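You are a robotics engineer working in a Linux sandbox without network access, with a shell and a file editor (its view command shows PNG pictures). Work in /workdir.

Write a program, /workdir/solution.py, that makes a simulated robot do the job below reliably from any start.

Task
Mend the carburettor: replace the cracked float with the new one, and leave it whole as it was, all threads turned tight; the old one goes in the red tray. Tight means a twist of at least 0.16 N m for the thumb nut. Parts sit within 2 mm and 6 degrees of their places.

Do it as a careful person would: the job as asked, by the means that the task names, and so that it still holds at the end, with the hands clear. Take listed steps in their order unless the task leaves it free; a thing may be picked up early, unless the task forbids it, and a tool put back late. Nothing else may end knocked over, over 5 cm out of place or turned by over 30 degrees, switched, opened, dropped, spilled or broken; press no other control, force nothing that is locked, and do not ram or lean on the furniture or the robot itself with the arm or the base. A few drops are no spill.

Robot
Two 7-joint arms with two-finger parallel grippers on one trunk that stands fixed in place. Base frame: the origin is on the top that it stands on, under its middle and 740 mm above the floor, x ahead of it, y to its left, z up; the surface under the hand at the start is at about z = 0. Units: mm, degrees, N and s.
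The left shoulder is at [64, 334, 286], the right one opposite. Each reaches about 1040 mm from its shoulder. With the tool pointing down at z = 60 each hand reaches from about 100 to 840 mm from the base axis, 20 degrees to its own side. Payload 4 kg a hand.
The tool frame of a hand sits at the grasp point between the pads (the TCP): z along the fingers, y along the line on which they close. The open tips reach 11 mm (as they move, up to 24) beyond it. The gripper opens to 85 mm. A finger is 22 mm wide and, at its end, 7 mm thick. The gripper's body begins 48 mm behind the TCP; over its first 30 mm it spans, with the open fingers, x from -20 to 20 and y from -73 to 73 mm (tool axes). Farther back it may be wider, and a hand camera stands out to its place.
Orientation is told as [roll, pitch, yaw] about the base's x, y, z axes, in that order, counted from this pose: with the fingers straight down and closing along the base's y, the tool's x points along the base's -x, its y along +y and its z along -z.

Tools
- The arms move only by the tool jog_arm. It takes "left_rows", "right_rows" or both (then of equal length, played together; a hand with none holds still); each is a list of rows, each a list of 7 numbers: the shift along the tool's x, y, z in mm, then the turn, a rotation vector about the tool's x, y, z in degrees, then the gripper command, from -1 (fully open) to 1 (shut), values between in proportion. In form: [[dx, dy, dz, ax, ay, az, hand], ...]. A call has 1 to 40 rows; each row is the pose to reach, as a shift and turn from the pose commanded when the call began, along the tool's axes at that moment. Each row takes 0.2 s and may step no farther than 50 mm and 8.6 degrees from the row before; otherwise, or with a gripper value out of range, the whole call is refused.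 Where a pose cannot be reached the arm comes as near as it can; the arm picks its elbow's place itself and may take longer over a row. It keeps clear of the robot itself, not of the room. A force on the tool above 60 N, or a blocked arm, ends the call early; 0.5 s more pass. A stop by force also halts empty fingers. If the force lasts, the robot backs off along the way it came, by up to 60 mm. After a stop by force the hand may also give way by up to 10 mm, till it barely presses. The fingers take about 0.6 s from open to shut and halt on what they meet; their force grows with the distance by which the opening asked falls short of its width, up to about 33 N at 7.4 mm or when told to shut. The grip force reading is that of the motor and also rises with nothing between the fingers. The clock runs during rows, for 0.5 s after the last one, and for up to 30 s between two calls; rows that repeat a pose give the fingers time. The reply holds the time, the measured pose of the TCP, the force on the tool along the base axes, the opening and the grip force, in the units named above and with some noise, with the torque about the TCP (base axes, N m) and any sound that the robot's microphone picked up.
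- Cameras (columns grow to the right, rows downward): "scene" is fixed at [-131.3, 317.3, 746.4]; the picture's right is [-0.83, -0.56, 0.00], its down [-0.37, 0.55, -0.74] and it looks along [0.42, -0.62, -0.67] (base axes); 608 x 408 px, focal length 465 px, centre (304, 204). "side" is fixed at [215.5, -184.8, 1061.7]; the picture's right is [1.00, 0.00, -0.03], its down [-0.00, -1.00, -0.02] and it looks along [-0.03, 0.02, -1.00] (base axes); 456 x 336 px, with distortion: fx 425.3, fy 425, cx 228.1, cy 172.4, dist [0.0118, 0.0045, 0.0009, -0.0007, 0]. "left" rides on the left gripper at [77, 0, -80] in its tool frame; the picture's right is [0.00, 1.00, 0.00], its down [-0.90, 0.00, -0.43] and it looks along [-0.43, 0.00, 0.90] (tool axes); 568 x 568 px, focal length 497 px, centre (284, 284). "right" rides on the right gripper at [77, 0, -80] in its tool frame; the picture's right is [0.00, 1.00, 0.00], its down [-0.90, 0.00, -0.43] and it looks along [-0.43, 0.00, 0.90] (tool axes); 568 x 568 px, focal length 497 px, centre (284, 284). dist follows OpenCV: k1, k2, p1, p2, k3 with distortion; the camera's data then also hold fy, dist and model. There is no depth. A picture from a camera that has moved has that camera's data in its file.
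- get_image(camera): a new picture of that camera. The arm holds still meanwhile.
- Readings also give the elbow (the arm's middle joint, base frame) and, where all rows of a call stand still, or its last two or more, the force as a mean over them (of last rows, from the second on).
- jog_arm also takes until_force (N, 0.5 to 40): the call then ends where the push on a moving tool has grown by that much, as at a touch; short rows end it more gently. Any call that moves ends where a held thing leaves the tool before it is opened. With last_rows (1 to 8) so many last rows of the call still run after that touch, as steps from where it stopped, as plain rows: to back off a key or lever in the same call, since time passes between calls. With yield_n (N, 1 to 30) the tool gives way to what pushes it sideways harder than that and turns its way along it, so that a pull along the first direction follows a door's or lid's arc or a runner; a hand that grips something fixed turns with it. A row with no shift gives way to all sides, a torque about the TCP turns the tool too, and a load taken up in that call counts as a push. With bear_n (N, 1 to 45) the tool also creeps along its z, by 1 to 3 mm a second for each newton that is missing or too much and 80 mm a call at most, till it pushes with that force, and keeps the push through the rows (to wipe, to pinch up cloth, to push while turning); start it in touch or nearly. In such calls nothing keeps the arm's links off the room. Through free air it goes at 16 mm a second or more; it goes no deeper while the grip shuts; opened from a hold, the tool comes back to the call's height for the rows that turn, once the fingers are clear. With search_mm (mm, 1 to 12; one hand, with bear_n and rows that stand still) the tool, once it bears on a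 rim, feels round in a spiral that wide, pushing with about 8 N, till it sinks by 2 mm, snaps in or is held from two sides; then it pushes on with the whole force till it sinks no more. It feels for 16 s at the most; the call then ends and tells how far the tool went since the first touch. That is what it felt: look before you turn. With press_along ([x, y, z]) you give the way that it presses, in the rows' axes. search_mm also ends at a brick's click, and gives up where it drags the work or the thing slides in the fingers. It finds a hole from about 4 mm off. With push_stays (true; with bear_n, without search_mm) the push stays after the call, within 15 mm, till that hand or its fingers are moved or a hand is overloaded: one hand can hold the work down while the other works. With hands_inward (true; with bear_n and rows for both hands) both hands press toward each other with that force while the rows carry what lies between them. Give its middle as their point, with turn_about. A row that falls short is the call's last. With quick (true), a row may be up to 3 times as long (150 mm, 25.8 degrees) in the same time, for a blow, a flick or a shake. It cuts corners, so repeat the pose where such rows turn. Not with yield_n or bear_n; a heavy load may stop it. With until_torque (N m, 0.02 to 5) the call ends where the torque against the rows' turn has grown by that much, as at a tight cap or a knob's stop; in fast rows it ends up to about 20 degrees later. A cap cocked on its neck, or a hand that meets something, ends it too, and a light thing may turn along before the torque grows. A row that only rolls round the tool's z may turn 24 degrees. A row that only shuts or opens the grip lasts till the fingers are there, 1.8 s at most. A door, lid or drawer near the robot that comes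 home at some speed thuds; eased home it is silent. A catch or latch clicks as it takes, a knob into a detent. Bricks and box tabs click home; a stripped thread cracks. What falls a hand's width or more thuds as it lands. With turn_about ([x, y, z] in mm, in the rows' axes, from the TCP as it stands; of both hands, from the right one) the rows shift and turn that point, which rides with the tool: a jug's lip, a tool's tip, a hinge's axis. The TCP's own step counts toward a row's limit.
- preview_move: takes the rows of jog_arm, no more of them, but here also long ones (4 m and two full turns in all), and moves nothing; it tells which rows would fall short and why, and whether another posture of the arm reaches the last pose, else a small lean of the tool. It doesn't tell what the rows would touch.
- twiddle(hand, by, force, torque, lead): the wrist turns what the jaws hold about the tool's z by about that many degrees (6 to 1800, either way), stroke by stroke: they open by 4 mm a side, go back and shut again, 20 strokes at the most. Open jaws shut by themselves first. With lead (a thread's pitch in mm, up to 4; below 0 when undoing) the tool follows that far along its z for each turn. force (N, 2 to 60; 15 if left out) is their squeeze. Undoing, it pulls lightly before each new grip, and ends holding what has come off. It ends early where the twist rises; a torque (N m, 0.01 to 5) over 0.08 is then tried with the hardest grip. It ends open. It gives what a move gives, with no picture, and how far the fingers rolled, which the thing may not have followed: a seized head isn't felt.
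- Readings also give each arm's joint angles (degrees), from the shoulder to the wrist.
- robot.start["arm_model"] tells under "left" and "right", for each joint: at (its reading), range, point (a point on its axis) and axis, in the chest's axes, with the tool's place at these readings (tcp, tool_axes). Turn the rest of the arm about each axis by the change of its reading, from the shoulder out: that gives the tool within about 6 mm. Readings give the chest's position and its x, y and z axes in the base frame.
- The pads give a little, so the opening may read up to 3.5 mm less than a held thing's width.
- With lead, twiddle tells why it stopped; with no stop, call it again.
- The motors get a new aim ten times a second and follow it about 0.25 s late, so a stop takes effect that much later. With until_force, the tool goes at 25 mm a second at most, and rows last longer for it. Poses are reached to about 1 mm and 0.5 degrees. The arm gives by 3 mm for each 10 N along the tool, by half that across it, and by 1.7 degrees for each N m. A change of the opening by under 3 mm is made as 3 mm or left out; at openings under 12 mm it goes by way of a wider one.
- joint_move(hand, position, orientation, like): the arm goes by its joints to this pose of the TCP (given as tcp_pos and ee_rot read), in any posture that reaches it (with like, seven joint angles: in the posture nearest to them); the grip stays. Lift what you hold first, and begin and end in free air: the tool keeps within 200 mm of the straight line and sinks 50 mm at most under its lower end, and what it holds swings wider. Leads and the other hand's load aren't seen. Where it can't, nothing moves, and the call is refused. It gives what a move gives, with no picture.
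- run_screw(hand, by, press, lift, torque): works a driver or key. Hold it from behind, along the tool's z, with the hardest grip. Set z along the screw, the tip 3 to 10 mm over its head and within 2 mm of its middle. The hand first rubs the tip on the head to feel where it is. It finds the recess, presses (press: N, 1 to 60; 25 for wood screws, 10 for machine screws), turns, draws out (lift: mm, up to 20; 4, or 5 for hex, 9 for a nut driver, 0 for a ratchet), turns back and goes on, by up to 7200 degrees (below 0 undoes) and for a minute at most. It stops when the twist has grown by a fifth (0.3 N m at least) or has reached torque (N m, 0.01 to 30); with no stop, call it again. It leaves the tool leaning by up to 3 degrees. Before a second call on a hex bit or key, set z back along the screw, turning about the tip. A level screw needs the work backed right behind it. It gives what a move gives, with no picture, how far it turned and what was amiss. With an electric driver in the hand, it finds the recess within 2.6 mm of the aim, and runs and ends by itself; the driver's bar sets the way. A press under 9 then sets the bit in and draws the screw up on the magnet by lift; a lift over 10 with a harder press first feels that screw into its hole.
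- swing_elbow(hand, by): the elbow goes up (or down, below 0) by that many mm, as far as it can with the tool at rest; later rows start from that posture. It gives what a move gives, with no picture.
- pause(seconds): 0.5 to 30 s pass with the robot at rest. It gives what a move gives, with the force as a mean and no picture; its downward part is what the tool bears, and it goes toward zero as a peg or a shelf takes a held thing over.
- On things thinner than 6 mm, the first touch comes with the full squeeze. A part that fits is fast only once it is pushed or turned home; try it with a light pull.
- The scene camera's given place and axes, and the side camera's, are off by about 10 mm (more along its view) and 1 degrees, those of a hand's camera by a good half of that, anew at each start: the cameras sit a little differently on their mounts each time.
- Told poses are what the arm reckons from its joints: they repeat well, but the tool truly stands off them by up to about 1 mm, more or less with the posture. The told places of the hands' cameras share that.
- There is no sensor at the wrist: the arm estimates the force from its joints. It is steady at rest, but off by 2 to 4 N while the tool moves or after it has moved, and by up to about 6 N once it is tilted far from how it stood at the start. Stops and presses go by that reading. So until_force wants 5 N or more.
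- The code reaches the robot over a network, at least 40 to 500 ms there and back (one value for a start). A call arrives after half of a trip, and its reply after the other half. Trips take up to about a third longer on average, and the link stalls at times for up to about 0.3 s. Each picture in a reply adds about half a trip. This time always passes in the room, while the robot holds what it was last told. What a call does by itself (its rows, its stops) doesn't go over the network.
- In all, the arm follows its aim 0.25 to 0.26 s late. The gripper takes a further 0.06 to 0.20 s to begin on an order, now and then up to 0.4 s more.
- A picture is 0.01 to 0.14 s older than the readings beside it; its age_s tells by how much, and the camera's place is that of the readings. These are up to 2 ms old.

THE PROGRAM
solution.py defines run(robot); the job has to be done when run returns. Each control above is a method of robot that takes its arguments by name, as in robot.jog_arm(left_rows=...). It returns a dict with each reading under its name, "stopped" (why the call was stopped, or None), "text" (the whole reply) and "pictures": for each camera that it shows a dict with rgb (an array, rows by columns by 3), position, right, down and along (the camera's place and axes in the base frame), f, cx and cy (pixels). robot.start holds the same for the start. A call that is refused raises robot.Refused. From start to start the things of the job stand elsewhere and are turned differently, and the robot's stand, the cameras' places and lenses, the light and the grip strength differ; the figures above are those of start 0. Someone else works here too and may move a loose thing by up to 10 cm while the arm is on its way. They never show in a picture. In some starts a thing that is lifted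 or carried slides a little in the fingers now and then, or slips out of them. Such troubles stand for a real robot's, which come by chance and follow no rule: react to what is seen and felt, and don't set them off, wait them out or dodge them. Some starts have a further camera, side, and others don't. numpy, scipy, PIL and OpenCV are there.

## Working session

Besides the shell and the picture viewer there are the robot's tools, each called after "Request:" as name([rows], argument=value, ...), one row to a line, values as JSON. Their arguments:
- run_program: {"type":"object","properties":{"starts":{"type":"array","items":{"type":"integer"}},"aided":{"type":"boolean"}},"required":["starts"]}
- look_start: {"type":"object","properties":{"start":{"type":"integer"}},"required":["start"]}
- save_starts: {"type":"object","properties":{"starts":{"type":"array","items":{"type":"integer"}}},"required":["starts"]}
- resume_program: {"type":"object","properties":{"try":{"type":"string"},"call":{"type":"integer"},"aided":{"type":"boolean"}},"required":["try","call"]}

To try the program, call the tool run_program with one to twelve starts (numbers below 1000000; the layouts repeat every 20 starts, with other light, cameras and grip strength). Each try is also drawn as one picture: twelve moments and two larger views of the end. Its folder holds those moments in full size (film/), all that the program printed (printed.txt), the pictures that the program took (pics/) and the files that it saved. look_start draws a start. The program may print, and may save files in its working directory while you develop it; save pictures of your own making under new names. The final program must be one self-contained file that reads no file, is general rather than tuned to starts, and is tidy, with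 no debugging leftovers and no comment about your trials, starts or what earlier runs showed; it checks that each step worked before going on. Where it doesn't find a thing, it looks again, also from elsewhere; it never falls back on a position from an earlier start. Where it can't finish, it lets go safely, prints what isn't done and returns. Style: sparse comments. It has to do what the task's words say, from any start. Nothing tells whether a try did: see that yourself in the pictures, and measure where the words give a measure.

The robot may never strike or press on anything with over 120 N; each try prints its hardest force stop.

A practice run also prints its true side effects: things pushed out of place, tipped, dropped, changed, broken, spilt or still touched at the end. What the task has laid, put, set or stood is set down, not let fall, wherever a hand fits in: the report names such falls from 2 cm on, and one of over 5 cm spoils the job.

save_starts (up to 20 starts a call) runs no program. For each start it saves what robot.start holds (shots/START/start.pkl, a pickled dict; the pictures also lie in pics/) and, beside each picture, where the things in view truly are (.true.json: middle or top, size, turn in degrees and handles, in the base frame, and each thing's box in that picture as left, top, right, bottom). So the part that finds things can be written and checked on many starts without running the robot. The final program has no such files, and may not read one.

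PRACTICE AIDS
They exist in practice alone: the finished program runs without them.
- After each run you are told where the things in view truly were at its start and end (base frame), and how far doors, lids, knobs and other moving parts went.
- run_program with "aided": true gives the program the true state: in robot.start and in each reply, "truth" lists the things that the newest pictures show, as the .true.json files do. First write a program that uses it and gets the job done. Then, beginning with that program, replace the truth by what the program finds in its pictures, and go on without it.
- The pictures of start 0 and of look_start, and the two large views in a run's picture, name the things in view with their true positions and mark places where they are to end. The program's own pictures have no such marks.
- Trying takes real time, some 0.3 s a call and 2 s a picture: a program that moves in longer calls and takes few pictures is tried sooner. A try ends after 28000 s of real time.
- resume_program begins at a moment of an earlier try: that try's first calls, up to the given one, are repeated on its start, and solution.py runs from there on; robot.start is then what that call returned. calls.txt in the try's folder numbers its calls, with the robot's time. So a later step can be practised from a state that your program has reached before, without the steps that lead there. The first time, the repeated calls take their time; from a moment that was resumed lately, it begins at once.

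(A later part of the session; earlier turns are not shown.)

```bash
cd /workdir && cat dev/p1_vision.py
```

```text
# ---------------------------------------------------------------- the parts

STUD, GASKET = 38.0, 84.0
WHOLE, NEAR, FAR, FLANK = 0.0, 0.12, -0.12, 0.72  # how squarely a rim has to face the eye to show


@dataclass
class Kind:
    """A round part. Depths count from its top face down, offsets along its x."""
    colour: str
    seat: float  # height of its top when fitted
    lead: float  # how far over its seat it meets its post or stud
    grip: float  # height of the TCP over its top
    opening: float
    face: tuple  # two radii within its top face
    barrels: tuple  # its body: radius, depth from, depth to, offset
    rims: tuple  # its edges as seen from above: radius, depth, what shows of it, offset
    rims_below: tuple = ()
    lies: tuple = ((0, 0), (90, 0))  # tilts and rolls at which it can rest
    pitches: tuple = (-42, 52)  # how far the hand can pitch at it without touching the table

    def __post_init__(self):
        self.radius, _, self.height, _ = np.max(self.barrels, 0)
        self.extent = max(r + abs(x) for r, _, _, x in self.barrels)
        self.rims_below = self.rims_below or [(r, self.height - depth, shows, x) for r, depth, shows, x in self.rims]
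        self.shell = np.vstack([hoop([r], -depth, 20, x) for r, *depths, x in self.barrels for depth in depths])
        self.inner = np.vstack([hoop(self.face, -self.height / 2, 24), 0.88 * self.shell[::2] - 0.06 * self.height * UP])
        self.worth = {**dict.fromkeys(("white", "green", "brass", "red"), -1.5), "table": -0.3, self.colour: 1}
        if self.colour == "white":
            self.worth["grey"] = 0.6

    def below(self, axes):
        """How far the lowest point lies under the middle of the top face."""
        return self.height if axes[2, 2] > 0.999 else -np.min(self.shell @ axes[2])

    def middle(self, top, axes):
        return top - axes[:, 2] * self.height / 2

    def alike(self, a, b):
        shift = self.middle(a.top, a.axes) - self.middle(b.top, b.axes)
        return np.linalg.norm(shift) < 8 and abs(a.axes[:, 2] @ b.axes[:, 2]) > 0.9

    def outline(self, top, axes, eye):
        """Points on the edges that show from the eye, and the edges' directions there, in the part's frame."""
        eye = (eye - top) @ axes
        steepness = (eye[2] + self.height / 2) / np.linalg.norm(eye)
        if abs(steepness) < 0.55:
            return self.profile(eye)
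        return rim_points(self.rims if steepness > 0 else self.rims_below, eye)

    def profile(self, eye):
        """The outline as seen from the side: the barrels' ends and flanks, where no barrel hides them."""
        points, ways = rim_points([(r, depth, WHOLE, x) for r, *depths, x in self.barrels for depth in depths], eye, 0.4)
        for (radius, first, last, x), side in itertools.product(self.barrels, (90, -90)):
            flank = at(toward(bearing(eye - [x, 0, 0]) + side) * radius + [x, 0, 0], 0) - UP * np.arange(first + 0.7, last, 1.2)[:, None]
            points, ways = np.vstack([points, flank]), np.vstack([ways, np.tile(UP, (len(flank), 1))])
        rays = points[:, None] + (eye - points)[:, None] / np.linalg.norm(eye) * np.geomspace(1, 70, 14)[:, None]
        hidden = [(np.hypot(rays[..., 0] - x, rays[..., 1]) < r - 0.15) & (-rays[..., 2] > first) & (-rays[..., 2] < last)
                  for r, first, last, x in self.barrels]
        shown = ~np.any(hidden, axis=(0, 2))
        return points[shown], ways[shown]


def rim_points(rims, eye, density=1.0):
    points, ways = [], []
    for radius, depth, shows, offset in rims:
        angles = np.linspace(0, 2 * np.pi, int(28 * density + 2 * radius), endpoint=False)
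        out = np.stack([np.cos(angles), np.sin(angles), 0 * angles], 1)
        rim = out * radius + [offset, 0, -depth]
        sight = (eye - rim) / np.linalg.norm(eye - rim, axis=1, keepdims=True)
        shown = np.sign(shows) * np.sum(out * sight, 1) >= abs(shows)
        points.append(rim[shown])
        ways.append(np.cross(UP, out)[shown])
    return np.vstack(points), np.vstack(ways)


def ears(*rims):
    return [(radius, depth, WHOLE, x) for radius, depth in rims for x in (STUD, -STUD)]


NUT = Kind(
    "brass", seat=134.0, lead=9.5, grip=12.5, opening=32.0, face=(4.5, 10),
    barrels=((11.3, 0, 9.2, 0), (6.7, 9.2, 14, 0)),
    rims=((10.7, 0, WHOLE, 0), (3.22, 0, WHOLE, 0), (11.2, 9.2, NEAR, 0), (6.7, 14, FLANK, 0)),
    rims_below=((6.7, 14, WHOLE, 0), (3.22, 14, WHOLE, 0), (10.7, 9.2, WHOLE, 0), (11.2, 0, NEAR, 0)),
    lies=((0, 0), (47, 0), (90, 0), (180, 0)))
COVER = Kind(
    "white", seat=120.0, lead=45.5, grip=2.0, opening=85.0, face=(9, 24),
    barrels=((28, 0.5, 36, 0), (7.7, 0, 36, STUD), (7.7, 0, 36, -STUD), (6.5, -4, 0.5, 0)),
    rims=((25.75, 0, WHOLE, 0), (27.75, 1.9, NEAR, 0), (28, 36, FLANK, 0), *ears((7.55, 0), (3.5, 0.9))),
    rims_below=((27.8, 36, WHOLE, 0), (25, 36, WHOLE, 0), (25, 3, FAR, 0), (27.75, 1.9, FLANK, 0), *ears((7.55, 36), (3.5, 35.1))),
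    lies=((0, 0), (90, 58), (90, 79), (90, 101), (90, 122), (180, 0)), pitches=(-55, 68))
RING = Kind(
    "white", seat=114.0, lead=8.6, grip=15.5, opening=40.0, face=(7, 12),
    barrels=((13.5, 0, 9, 0),),
    rims=((13.4, 0, WHOLE, 0), (4.85, 0.5, WHOLE, 0), (13.5, 8.1, NEAR, 0)))
NEW_FLOAT = Kind(
    "brass", seat=102.0, lead=30.0, grip=8.0, opening=58.0, face=(11, 18),
    barrels=((22, 2.5, 15.5, 0), (19.5, 0, 18, 0)),
    rims=((19.5, 0, WHOLE, 0), (22, 2.5, NEAR, 0), (21.9, 15.5, NEAR, 0), (9.65, 0, WHOLE, 0), (8.05, 1.8, FAR, 0)))
OLD_FLOAT = replace(NEW_FLOAT, colour="brown")


# ---------------------------------------------------------------- pictures

COLOURS = ("none", "table", "white", "grey", "green", "brass", "red", "brown")
FLAT, RISE, FREE, YAW = np.eye(6)[:2], np.eye(6)[2:3], np.eye(6)[:3], np.eye(6)[5]


def sample(image, pixels, smooth=True):
    flat = np.clip(pixels, -1e4, 1e4).reshape(-1, 2).astype(np.float32)
    grid = np.zeros((-(-len(flat) // 1024) * 1024, 2), np.float32)
    grid[:len(flat)] = flat
    found = cv2.remap(image, grid.reshape(-1, 1024, 2), None, cv2.INTER_LINEAR if smooth else cv2.INTER_NEAREST)
    return found.reshape(len(grid), -1)[:len(flat)].reshape(pixels.shape[:-1] + image.shape[2:])


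def tint(rgb):
    """Red over green, green over blue and brightness, as logarithms."""
    red, green, blue = np.moveaxis(np.log(rgb + 4), -1, 0)
    return np.stack([red - green, green - blue, (red + green + blue) / 3], -1)


class Fit(NamedTuple):
    top: np.ndarray
    axes: np.ndarray
    support: float


class View:
    """A picture with its camera. The mount is a correction of that camera's told place and axes."""

    def __init__(self, picture, mount=np.zeros(6), table=None):
        self.rgb = cv2.GaussianBlur(np.asarray(picture["rgb"], np.float32), (0, 0), 0.8)
        self.f, self.middle = picture["f"], np.array([picture["cx"], picture["cy"]])
        self.told = np.array(picture["position"]), np.array([picture[k] for k in ("right", "down", "along")])
        self.remount(mount)
        self.table = self.table_tint() if table is None else table
        self.labels = self.label()

    def remount(self, mount):
        self.eye = self.told[0] + mount[:3] @ self.told[1]
        self.axes = spin(mount[3:]) @ self.told[1]

    def project(self, points):
        seen = (points - self.eye) @ self.axes.T
        return self.middle + self.f * seen[..., :2] / np.maximum(seen[..., 2:], 1.0)

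    def inside(self, pixels, margin=0):
        return np.all((pixels >= margin) & (pixels <= np.array(self.rgb.shape[1::-1]) - 1 - margin), -1)

    def table_tint(self):
        """The commonest sandy tint where the table can be."""
        pixels = self.project(np.array([450.0, 0, 0]) + lattice(400, 8))
        seen = tint(sample(self.rgb, pixels[self.inside(pixels)]))
        seen = seen[(abs(seen[:, 0] - 0.15) < 0.2) & (abs(seen[:, 1] - 0.38) < 0.22) & (seen[:, 2] > 3.7)]
        if len(seen) < 30:
            return np.array([0.12, 0.3, 4.8])
        usual = np.median(seen, 0)
        for _ in range(4):
            off = np.linalg.norm((seen - usual)[:, :2], axis=1)
            usual = np.median(seen[off <= max(0.08, off.min())], 0)
        return usual

    def label(self):
        warm, yellow, light = np.moveaxis(tint(self.rgb) - self.table, -1, 0)
        tests = {
            "red": (warm > 0.55) & (yellow < 0.2) & (light > -2.0),
            "brown": (warm > 0.12) & (warm < 0.4) & (yellow > 0.02) & (yellow < 0.4) & (light < -0.5) & (light > -2.6),
            "brass": (warm > -0.2) & (warm < 0.6) & (light > -1.8) & ((yellow > 0.33) | (yellow > 0.14) & (light > 0.42)),
            "green": (warm < -0.3) & (yellow > -0.03),
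            "white": (yellow < -0.105) & (abs(warm + 0.08) < 0.14) & (light > -0.75),
            "grey": (yellow < -0.105) & (abs(warm + 0.08) < 0.14) & (light > -2.0),
            "table": (abs(warm) < 0.09) & (yellow > -0.09) & (yellow < 0.2) & (light > -1.3)}
        return np.select(list(tests.values()), [COLOURS.index(name) for name in tests], 0).astype(np.uint8)

    def blank(self, shapes, margin=0.0):
        """Leave shapes out of the labels. A shape is a ball (x, y, z, radius) or the hull of several."""
        for shape in map(np.atleast_2d, shapes):
            shape = shape[(shape[:, :3] - self.eye) @ self.axes[2] > 20]
            rims = shape[:, None, :3] + (shape[:, None, 3:] + margin) * (hoop([1.03], 0) @ self.axes)
            if len(shape):
                cv2.fillConvexPoly(self.labels, cv2.convexHull(self.project(rims).reshape(-1, 2).astype(np.int32)), 0)

    def colours(self, points):
        return sample(self.labels, self.project(points), smooth=False)

    def likeness(self, pattern, places, yaw):
        """How well the colours at each place match a pattern."""
        total = np.zeros(len(places))
        for points, worth in pattern:
            values = np.array([worth.get(name, 0.0) for name in COLOURS])
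            total += values[self.colours(places[:, None] + points @ spin(UP * yaw).T)].mean(1)
        return total

    def filling(self, kind, fit):
        """How well the colours within a fitted part are that part's."""
        return self.likeness([(kind.inner @ fit.axes.T, kind.worth)], fit.top[None], 0.0)[0]

    def traced(self, points, ways):
        """Pixels of edge points and the edges' normals there."""
        pixels = self.project(points)
        along = self.project(points + 0.1 * ways) - pixels
        along /= np.linalg.norm(along, axis=-1, keepdims=True) + 1e-9
        return pixels, np.stack([along[..., 1], -along[..., 0]], -1)

    @cached_property
    def grain(self):
        """Edge directions as doubled angles, with strength levelled off at one."""
        tone = cv2.GaussianBlur(np.log(self.rgb + 25), (0, 0), 1.0)
        dx, dy = (cv2.Sobel(tone, -1, *order, scale=1 / 8) for order in ((1, 0), (0, 1)))
        power = np.sum(dx * dx + dy * dy, -1) + 0.035 ** 2
        return np.dstack([np.sum(dx * dx - dy * dy, -1) / power, np.sum(2 * dx * dy, -1) / power])

    def agreement(self, kind, top, axes, shifts, every=1):
        """How well the part's outline lies on edges at each of the shifts."""
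        points, ways = (a[::every] for a in kind.outline(top, axes, self.eye))
        points = top + points @ axes.T
        nx, ny = self.traced(points, ways @ axes.T)[1].T
        grain = sample(self.grain, self.project(points + shifts[:, None]))
        return (grain[..., 0] @ (nx * nx - ny * ny) + grain[..., 1] @ (2 * nx * ny)) / len(points)

    def locate(self, kind, top, axes, shifts, freedoms):
        """Search over the shifts, and over the cover's turn, then fit."""
        top = top + shifts[np.argmax(self.agreement(kind, top, axes, shifts))]
        if kind is COVER:
            turned = [axes @ spin(UP * angle) for angle in range(-18, 19)]
            axes = max(turned, key=lambda a: self.agreement(kind, top, a, np.zeros((1, 3))))
            freedoms = [*freedoms, [0, 0, 0, *axes[:, 2]]]
        return self.refine(kind, top, axes, freedoms)

    def guesses(self, kind, foot, tilt, roll, lift):
        """The likeliest poses for a part that lies in one way, at some height over a point on the line of sight."""
        foot = foot + (self.eye - foot) * lift / (self.eye - foot)[2]
        shifts, found = lattice(3 + kind.extent / 2, 0.5 + kind.extent / 45), []
        for yaw in range(0, 360 if tilt % 180 else 180, 5) if kind is COVER else range(0, 360 if tilt % 180 else 1, 9):
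            axes = spin(UP * yaw) @ spin([0, tilt, 0]) @ spin(UP * roll)
            top = foot + at(axes[:, 2] * kind.height / 2, kind.below(axes))
            worth = self.agreement(kind, top, axes, shifts, 1 + int(kind.extent / 12))
            found.append(Fit(top + shifts[np.argmax(worth)], axes, worth.max()))
        return sorted(found, key=lambda fit: fit.support)[-3:]

    def recognise(self, kind, foot):
        """The best fit among the ways in which the part can lie at about this point, or lean on something there."""
        resting = [fit for lie in kind.lies if lie[0] % 180 == 0 or foot[2] < 50 for fit in self.guesses(kind, foot, *lie, 0)]
        fits = [self.refine(kind, top, axes, [*FLAT, YAW, [0, 0, 0, *axes[:, 2]]]) for top, axes, _ in resting]
        if max(fit.support for fit in fits) < 0.9:
            for tilt, lift in ((0, 10), (0, 20), (0, 30), (20, 0), (42, 0), (62, 0)):
                resting += self.guesses(kind, foot, tilt, 0, lift)
            for top, axes, _ in resting:
                top, axes, support = self.refine(kind, *self.refine(kind, top, axes, np.eye(6))[:2], np.eye(6))
                if top[2] - kind.below(axes) > foot[2] - 5:
                    fits.append(Fit(top, axes, support - 0.08))
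        return max((fit._replace(support=fit.support - 0.35 * (1 - self.filling(kind, fit))) for fit in fits), key=lambda fit: fit.support)

    def edges(self, pixels, normals, spread):
        """How far along each normal the likeliest edge lies, and its strength."""
        steps = np.arange(-6, 6.1, 0.5)
        lines = pixels[:, None] + normals[:, None] * steps[:, None]
        aside = normals[:, None, ::-1] * [1, -1]
        profile = sum(sample(self.rgb, lines + k * aside) for k in (-1.5, 0, 1.5)) / 3
        profile /= profile.mean(1, keepdims=True) + 25
        slope = np.linalg.norm(profile[:, 2:] - profile[:, :-2], axis=-1)
        before, peak, after = slope[:, :-2], slope[:, 1:-1], slope[:, 2:]
        worth = np.minimum(peak, 0.15) * np.exp(-0.5 * (steps[2:-2] / spread) ** 2) * (peak > before) * (peak >= after)
        best = (np.arange(len(pixels)), np.argmax(worth, 1))
        bend = np.minimum(before[best] - 2 * peak[best] + after[best], -1e-6)
        offset = steps[2:-2][best[1]] + 0.25 * np.clip((before[best] - after[best]) / bend, -1, 1)
        return offset, peak[best] * (worth[best] > 0) * self.inside(pixels, 8)

    def refine(self, kind, top, axes, freedoms):
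        """Fit the rims to edges. Each freedom is a shift and a turn, six numbers in the base frame."""
        freedoms = np.array(freedoms, float)
        for spread in (2.5, 2.0, 1.5, 1.2, 1.2):
            points, ways = kind.outline(top, axes, self.eye)
            arms = points @ axes.T
            pixels, normals = self.traced(top + arms, ways @ axes.T)
            offset, strength = self.edges(pixels, normals, spread)
            moves = freedoms[:, None, :3] + np.cross(np.radians(freedoms[:, None, 3:]), arms)
            effect = np.sum((self.project(top + arms + 0.1 * moves) - pixels) * normals, -1).T * 10
            change = np.zeros(len(freedoms))
            for _ in range(6):
                weight = np.minimum(strength / 0.06, 1) / (1 + ((offset - effect @ change) / (0.45 * spread)) ** 2) ** 2
                change = np.linalg.solve(effect.T * weight @ effect + 0.05 * np.eye(len(change)), effect.T * weight @ offset)
            top, axes = top + change @ freedoms[:, :3], spin(change @ freedoms[:, 3:]) @ axes
        borne_out = np.sum((abs(offset - effect @ change) < 1.0) & (strength > 0.02))
        return Fit(top, axes, borne_out / max(np.sum(self.inside(pixels, 8)), 0.75 * len(pixels)))


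# ---------------------------------------------------------------- colour patterns

LEAFLET, LEAFLET_STAND = (420.0, 152.0, 265.0), 195.0
TRAY, TRAY_FLOOR = (140.0, 110.0, 28.0), 4.0


def on_leaflet(sheet):
    """Points of the leaflet's face, given across (-1 to 1) and upward (0 to 1); it faces along x."""
    width, depth, height = LEAFLET
    return np.array([[-v * depth, u * width / 2, v * height] for u, v in sheet])


def part_patterns(kind):
    """The patterns of a part that lies flat and of one on its edge, each with the turns to try."""
    own = {colour: worth for colour, worth in kind.worth.items() if worth > 0}
    ground = {**dict.fromkeys(("table", "green", "red"), 0.3), **{colour: -worth for colour, worth in own.items()}}
    around = (hoop([kind.radius + 4 + kind.height / 2], kind.height / 2, 20), ground)
    flat = np.vstack([hoop(kind.face, kind.height), hoop(kind.face, kind.height / 2)])
    on_edge = border(0.3 * kind.height, 0.7 * kind.radius, kind.radius, 5)
    return [([(flat, own), around], (0.0,)), ([(on_edge, own), around], (0.0, 45.0, 90.0, 135.0))]


CARB_PATTERN = [
    (border(48, 38, 6), {"green": 1.2, "table": -1}),
    (border(72, 62, 0), {"table": 1, "green": -1, "white": -0.4}),
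    (hoop([8, 18], 120, 6), {"white": 0.5, "table": -0.5, "green": -0.5}),
    (np.vstack([hoop([7], 131, 6, x) for x in (STUD, -STUD)]), {"brass": 1})]
TRAY_PATTERN = [
    (np.vstack([border(64, 49, 27), border(30, 25, 15, 3)]), {"red": 1, "table": -1}),
    (border(82, 67, 22), {"table": 0.7, "red": -1})]
LEAFLET_PATTERN = [
    (on_leaflet(itertools.product(np.linspace(-0.96, 0.96, 9), np.linspace(0.03, 0.97, 6))), {"white": 1, "table": -1.5, "green": 0.3}),
    (on_leaflet(itertools.product((0.5, 0.7, 0.9), (0.08, 0.2, 0.32))), {"green": 0.6}),
    (np.array([[x, y, 0] for x in (12, 30) for y in np.linspace(-200, 200, 9)]), {"table": 0.7, "white": -0.7}),
    (on_leaflet([(u, v) for u in (-1.07, 1.07) for v in np.linspace(0.1, 1, 6)] + [(u, 1.06) for u in np.linspace(-1, 1, 8)]), {"white": -0.7})]
LEAFLET_EDGES = [
    (on_leaflet([*itertools.product((-0.98, 0.98), np.linspace(0.02, 0.98, 14)), *((u, 0.015) for u in np.linspace(-0.98, 0.98, 22))]),
     {"white": 1, "table": -1}),
    (np.vstack([on_leaflet(itertools.product((-1.035, 1.035), np.linspace(0.02, 0.98, 14))), np.linspace([7, -205, 0], [7, 205, 0], 22)]),
     {"white": -1, "table": 1}),
    LEAFLET_PATTERN[0]]


class Match(NamedTuple):
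    place: np.ndarray
    yaw: float
    score: float


def match(views, pattern, places, yaws=(0.0,), count=1):
    """The best distinct places for a pattern, scored by the mean over the views."""
    scores = np.array([np.mean([v.likeness(pattern, places, yaw) for v in views], 0) for yaw in yaws])
    found = []
    for _ in range(count):
        turn, index = np.unravel_index(np.argmax(scores), scores.shape)
        near = np.linalg.norm(places - places[index], axis=1) < 30
        best = scores[turn, index]
        found.append(Match(places[near & (scores[turn] >= best - 0.03 * abs(best))].mean(0), float(yaws[turn]), float(best)))
        scores[:, near] = -9
    return found


def sharpen(views, pattern, found, reach, swing):
    for scale in (1, 1 / 3):
        yaws = found.yaw + np.linspace(-1, 1, 7) * swing * scale if swing else (found.yaw,)
        found = match(views, pattern, found.place + lattice(reach * scale, reach * scale / 5), yaws)[0]
    return found
```

```bash
cd /workdir && cat dev/p2_room.py dev/p3_motion.py
```

```text
# ---------------------------------------------------------------- free space

FLIP = np.diag([-1.0, 1.0, -1.0])
TABLE = np.array([450.0, 0, 0]) + lattice(760, 7)


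class Pose(NamedTuple):
    """TCP, the direction in which the camera stands out, and where the fingers lean to (its length in degrees)."""
    p: np.ndarray
    heading: float
    lean: np.ndarray = np.zeros(3)

    @property
    def axes(self):
        return spin(np.cross(self.lean, UP)) @ spin(UP * (self.heading - 180)) @ FLIP

    @property
    def pitch(self):
        return float(self.lean @ toward(self.heading))

    def level(self, z):
        return self._replace(p=at(self.p, z))

    def shifted(self, by):
        return self._replace(p=self.p + by)

    def resembles(self, other):
        return np.linalg.norm(self.p - other.p) < 70 and np.linalg.norm(turn_of(self.axes.T @ other.axes)) < 25


def aimed(spot, target, heading, pitch):
    """The pose that puts a point of the tool frame on the target, a little higher where the fingers slant."""
    pose = Pose(target, heading, toward(heading) * pitch)
    return pose.shifted(UP * min(0.17 * abs(pitch), 7) - pose.axes @ spot)


def in_steps(poses, step):
    """The way through the poses, cut into steps that the arm can follow."""
    path = []
    for a, b in zip(poses, poses[1:]):
        turn = np.hypot(b.heading - a.heading, 1.2 * np.linalg.norm(b.lean - a.lean))
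        turn = max(turn, np.linalg.norm(turn_of(a.axes.T @ b.axes)))
        count = int(max(1, np.ceil(np.linalg.norm(b.p - a.p) / step), np.ceil(turn / 7)))
        path += [Pose(*(u + (v - u) * k / count for u, v in zip(a, b))) for k in range(1, count + 1)]
    return path


def finger_balls(opening):
    half = opening / 2
    finger = (half + 4, 16, 7), (half + 4, 2, 7), (half + 8, -14, 10), (half + 16, -34, 12), (half / 2 + 38, -62, 15)
    return np.array([(x, side * y, z, r) for side in (-1, 1) for x in (-5, 5) for y, z, r in finger], float)


def hand_balls(opening):
    """The hand and the wrist as balls in the tool frame: x, y, z, radius."""
    body = [(0, 0, -75, 28), (0, 0, -115, 45), (90, 0, -88, 26), (55, 0, -100, 18), (-50, 0, -108, 26), (50, 0, -155, 50)]
    return np.vstack([finger_balls(opening), body, [(0, 0, -z, 52) for z in (160, 220, 340)], [(0, 0, -300, 72)]])


class Room:
    """What stands on the table, as upright posts (x, y, radius, height), the leaning leaflet and the table's edge."""

    def __init__(self, shoulders, parts):
        self.bases = np.array([np.zeros(3), *(at(shoulder, 0) for shoulder in shoulders)])
        self.fixtures = [(0, 0, 65, 250), (0, 0, 45, 1200), *((x, y, 55, 330) for x, y, _ in shoulders)]
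        self.stand = np.vstack([shoulder + hoop([60], 0) for shoulder in shoulders])
        self.parts, self.tray, self.leaflet, self.idle_arm = parts, None, None, None
        self.grid = np.array([500.0, 0, 0]) + lattice(760, 15)
        self.bare, self.edges = np.zeros((0, 3)), None

    def map(self, views):
        """Add the stretches of bare table that the views show."""
        around = self.grid[:, None] + hoop([15, 35, 55], 0)
        bare = np.any([view.colours(around) == COLOURS.index("table") for view in views], 0).mean(1) > 0.95
        self.bare, self.grid = np.vstack([self.bare, self.grid[bare & (self.grid[:, 0] > 0)]]), self.grid[~bare]
        self.edges = ConvexHull(np.vstack([self.bare, self.stand])[:, :2]).equations

    def inside(self, points):
        """How far the points are from leaving the known table; there may be a wall beyond it."""
        return 55 - np.max(points[..., :2] @ self.edges[:, :2].T + self.edges[:, 2], -1)

    def gap(self, points, without=None):
        posts = self.fixtures + [post for part in self.parts if part is not without for post in part.posts]
        if self.tray:
            walls = self.tray.place + border(TRAY[0] / 2, TRAY[1] / 2, 0) @ spin(UP * self.tray.yaw).T
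            posts += [(x, y, 9, TRAY[2]) for x, y, _ in walls]
        x, y, radius, height = np.transpose(posts)
        gaps = np.maximum(np.hypot(points[:, :1] - x, points[:, 1:2] - y) - radius, points[:, 2:] - height).min(1)
        if not self.leaflet:
            return gaps
        foot, facing, _ = self.leaflet
        width, depth, height = LEAFLET
        across, behind, z = (points - foot) @ toward(facing + 90), (foot - points) @ toward(facing), points[:, 2]
        face = (z * depth - behind * height) / np.hypot(depth, height)
        return np.minimum(gaps, np.max([abs(across) - width / 2 - 15, -behind, behind - LEAFLET_STAND, z - height, face], axis=0))

    def clearances(self, body, without=None):
        """How far each ball keeps from the things on the table and from the idle arm."""
        idle = np.min(cdist(body[:, :3], self.idle_arm[:, :3]) - self.idle_arm[:, 3], 1) - 12
        return np.minimum(self.gap(body[:, :3], without), idle) - body[:, 3]

    def leeways(self, body, without=None):
        """The clearances, also from the table's edge."""
        return np.minimum(self.clearances(body, without), self.inside(body) - body[:, 3])

    def clutter(self):
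        """The shapes of the leaflet and the robot, whose colours could be taken for a lost part's."""
        sheet = on_leaflet(itertools.product(np.linspace(-1, 1, 8), np.linspace(0.03, 1, 6)))
        sheet = np.vstack([sheet, sheet[::6] * [0, 1, 0] - [LEAFLET_STAND, 0, 0]])
        bases = [balls(np.linspace(base + 30 * UP, base + 450 * UP, 9), 62) for base in self.bases]
        return [balls(self.leaflet.place + sheet @ spin(UP * self.leaflet.yaw).T, 6), *bases, *self.idle_arm]

    def twins(self, kind):
        """The shapes of the known parts that have this kind's colour."""
        return [balls(part.top + part.kind.shell @ part.axes.T, 2.5) for part in self.parts
                if part.top is not None and part.kind.colour == kind.colour and (part.kind is NUT or not part.on_seat)]

    def open_places(self, places):
        return places[(self.gap(places) > -25) & (self.inside(places) > 0) & (places[:, 0] > 30)]

    def station(self, place, shoulder):
        """The nearest place to this one that the arm can well look down on."""
        roomy = (TABLE[:, 0] > 170) & (cdist(TABLE, self.bases).min(1) > 230) & (np.linalg.norm(TABLE - shoulder, axis=1) < 850)
        return TABLE[roomy][np.argmin(np.linalg.norm(TABLE[roomy] - at(place, 0), axis=1))]


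# ---------------------------------------------------------------- the arm

class Arm:
    UPPER, FORE, WRIST, NEAREST, FARTHEST = 421.0, 314.0, 310.0, 275.0, 716.0

    def __init__(self, robot, side):
        self.robot, self.side, self.state = robot, side, robot.start
        self.sense = 1 if side == "right" else -1
        joints = robot.start["arm_model"][side]["point"]
        self.shoulder = at(joints[0], joints[1][2]) + robot.start["chest position"]
        camera = robot.start["pictures"][side]
        self.camera, self.gaze = (camera["position"] - self.p) @ self.axes, camera["along"] @ self.axes
        self.opening, self.load = 85.0, None
        self.sync()

    def read(self, name):
        return np.array(self.state[f"{self.side}_{name}"], float)

    @property
    def p(self):
        return self.read("tcp_pos")

    @property
    def axes(self):
        return Rotation.from_euler("xyz", self.read("ee_rot"), degrees=True).as_matrix() @ FLIP

    @property
    def width(self):
        return float(self.read("width"))

    def sync(self):
        """Take the measured pose for the commanded one."""
        self.aim = p, axes = self.p, self.axes
        lean = toward(bearing(axes[:, 2])) * np.degrees(np.arccos(min(-axes[2, 2], 1.0)))
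        heading = bearing(spin(np.cross(UP, lean)) @ axes[:, 0])
        roughly = self.outward(p) + self.sense * self.read("joint angles")[6]
        self.pose = Pose(p, roughly + wrap(heading - roughly), lean)

    def links(self):
        """Balls along the arm."""
        joints = [at(self.shoulder, 30), self.shoulder, self.read("elbow"), *(self.p - self.axes[:, 2] * d for d in (self.WRIST, 60))]
        return balls(np.vstack([np.linspace(a, b, 14) for a, b in zip(joints, joints[1:])]), 50)

    def body(self, pose, hand):
        """The hand's balls and some for the forearm, in the base frame."""
        axes = pose.axes
        wrist = pose.p - axes[:, 2] * self.WRIST
        forearm = np.linspace(wrist, at((wrist + self.shoulder) / 2, self.shoulder[2] + 230), 5)
        return np.vstack([balls(pose.p + hand[:, :3] @ axes.T, hand[:, 3]), balls(forearm, 58)])

    def outward(self, p):
        return bearing(p - self.shoulder)

    def twist(self, pose):
        return pose.heading - self.outward(pose.p)

    def reaches(self, pose):
        """Whether the wrist is neither too near the shoulder nor too far from it, nor bent too sharply."""
        along = pose.axes[:, 2]
        wrist = pose.p - along * self.WRIST - self.shoulder
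        reach = np.linalg.norm(wrist)
        if reach > self.FARTHEST or np.hypot(*wrist[:2]) < max(self.NEAREST - max(0.0, wrist[2] - 50) / 3, 120):
            return False
        slope = np.arcsin(wrist[2] / reach) - np.arccos((reach ** 2 + self.FORE ** 2 - self.UPPER ** 2) / (2 * reach * self.FORE))
        return at(toward(bearing(wrist)) * np.cos(slope), np.sin(slope)) @ along > -0.42

    def leaning(self, p, twist):
        """The pose at p that leans no farther than the arm's reach demands."""
        out = self.outward(p)
        poses = (Pose(p, out + twist, toward(out) * lean) for lean in sorted(range(-50, 51, 2), key=abs))
        return next(filter(self.reaches, poses), Pose(p, out + twist))

    def arc(self, a, b):
        """Poses from a to b on a curve about the shoulder."""
        first, last = (np.array([apart(q.p, self.shoulder), self.outward(q.p), q.p[2], self.twist(q)]) for q in (a, b))
        if apart(a.p, b.p) < 20 and abs(a.heading - b.heading) < 20:
            return [a, b]
        count = 2 + int(max(apart(a.p, b.p) / 30, abs(b.heading - a.heading) / 13))
        between = [self.leaning(at(self.shoulder + toward(out) * radius, z), twist)
                   for radius, out, z, twist in np.linspace(first, last, count)]
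        return [a, *between, b]

    def ways(self, a, b):
        """Arcs from a to b with the wrist turning on the way, at the end or at the start."""
        yield self.arc(a, b)
        for place, wrist in ((b, a), (a, b)):
            corner = self.leaning(place.p, self.twist(wrist))
            yield self.arc(a, corner) + self.arc(corner, b)[1:]

    def call(self, name, **arguments):
        self.state = getattr(self.robot, name)(**arguments)
        if self.load and self.width < 2 * self.load.radius - 9:
            self.load = None
            self.sync()
            raise Slipped

    def play(self, rows, **options):
        """Run rows of shifts and turns; False if the arm was stopped or fell short."""
        rows = [[float(v) for v in (*row, 1 - self.opening / 42.5)] for row in rows]
        self.call("jog_arm", **{self.side + "_rows": rows}, **options)
        if self.state["stopped"] or "out of reach" in self.state["text"]:
            self.sync()
            return False
        p, axes = self.aim
        self.aim = (p + axes @ rows[-1][:3], axes @ spin(rows[-1][3:6]))
        return True

    def move(self, *poses, step=35, **options):
        """Go through the poses on straight lines; False if the arm was stopped or fell short."""
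        path = in_steps((self.pose, *poses), step)
        while path:
            p, axes = self.aim
            rows = [[*axes.T @ (q.p - p), *turn_of(axes.T @ q.axes)] for q in path[:40]]
            rows = list(itertools.takewhile(lambda row: np.linalg.norm(row[3:]) < 160, rows))
            if not self.play(rows, **options):
                return False
            self.pose, path = path[len(rows) - 1], path[len(rows):]
        return True

    def straighten(self, shift=0.0):
        """Lift the hand and take the plain posture with the elbow up, in which all joints have room."""
        self.move(self.pose.level(max(self.p[2], 370)))
        pose = self.leaning(at(self.p + shift, max(self.p[2], 370)), np.clip(self.twist(self.pose), -100, 100))
        angles = Rotation.from_matrix(pose.axes @ FLIP).as_euler("xyz", degrees=True)
        like = [self.sense * self.outward(pose.p), 20, 0, 85, 0, 80, float(self.sense * self.twist(pose))]
        with suppress(self.robot.Refused):
            self.call("joint_move", hand=self.side, position=pose.p.tolist(), orientation=angles.tolist(), like=like)
            self.sync()

    def feel(self, z, force):
        """Go straight up or down to z; False if a touch holds the tool back."""
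        goal, (line, axes) = self.pose.level(z), self.aim
        for _ in range(5):
            before = self.p[2]
            if self.move(goal, step=4, until_force=force):
                if abs(self.p[2] - z) < 3.2:
                    return True
                self.move(goal.level(self.p[2]))
                break
            self.aim, self.pose = (at(line, self.p[2]), axes), goal.level(self.p[2])
            if abs(self.p[2] - before) < 0.7:
                break
        return False

    def roll(self, angle, sink=0.0):
        """Turn about the fingers, slowly enough for the wrist to do it without the elbow."""
        count = int(np.ceil(abs(angle) / 10.5))
        if not self.play(np.linspace(0, [0, 0, sink, 0, 0, angle], count + 1)[1:]):
            raise Trouble("the wrist was stopped in a turn")
        self.pose = Pose(self.pose.p - UP * sink, self.pose.heading - angle)

    def rest(self):
        self.play([[0] * 6])

    def settle(self):
        """Take up the servo's standing error."""
        for _ in range(4):
            if apart(self.p, self.pose.p) <= 0.45 and abs(self.p[2] - self.pose.p[2]) <= 0.7:
                return
            self.aim = (self.p, self.aim[1])
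            self.move(self.pose, self.pose)

    def open_to(self, opening):
        self.opening, self.load = opening, None
        self.rest()

    def shut(self, kind):
        """Close on a part; False, with the fingers open again, if the width is not the part's."""
        self.open_to(0.0)
        if not 2 * kind.radius - 3 < self.width < kind.radius + kind.extent + 1.2:
            self.open_to(kind.opening)
            return False
        self.load = kind
        return True
```

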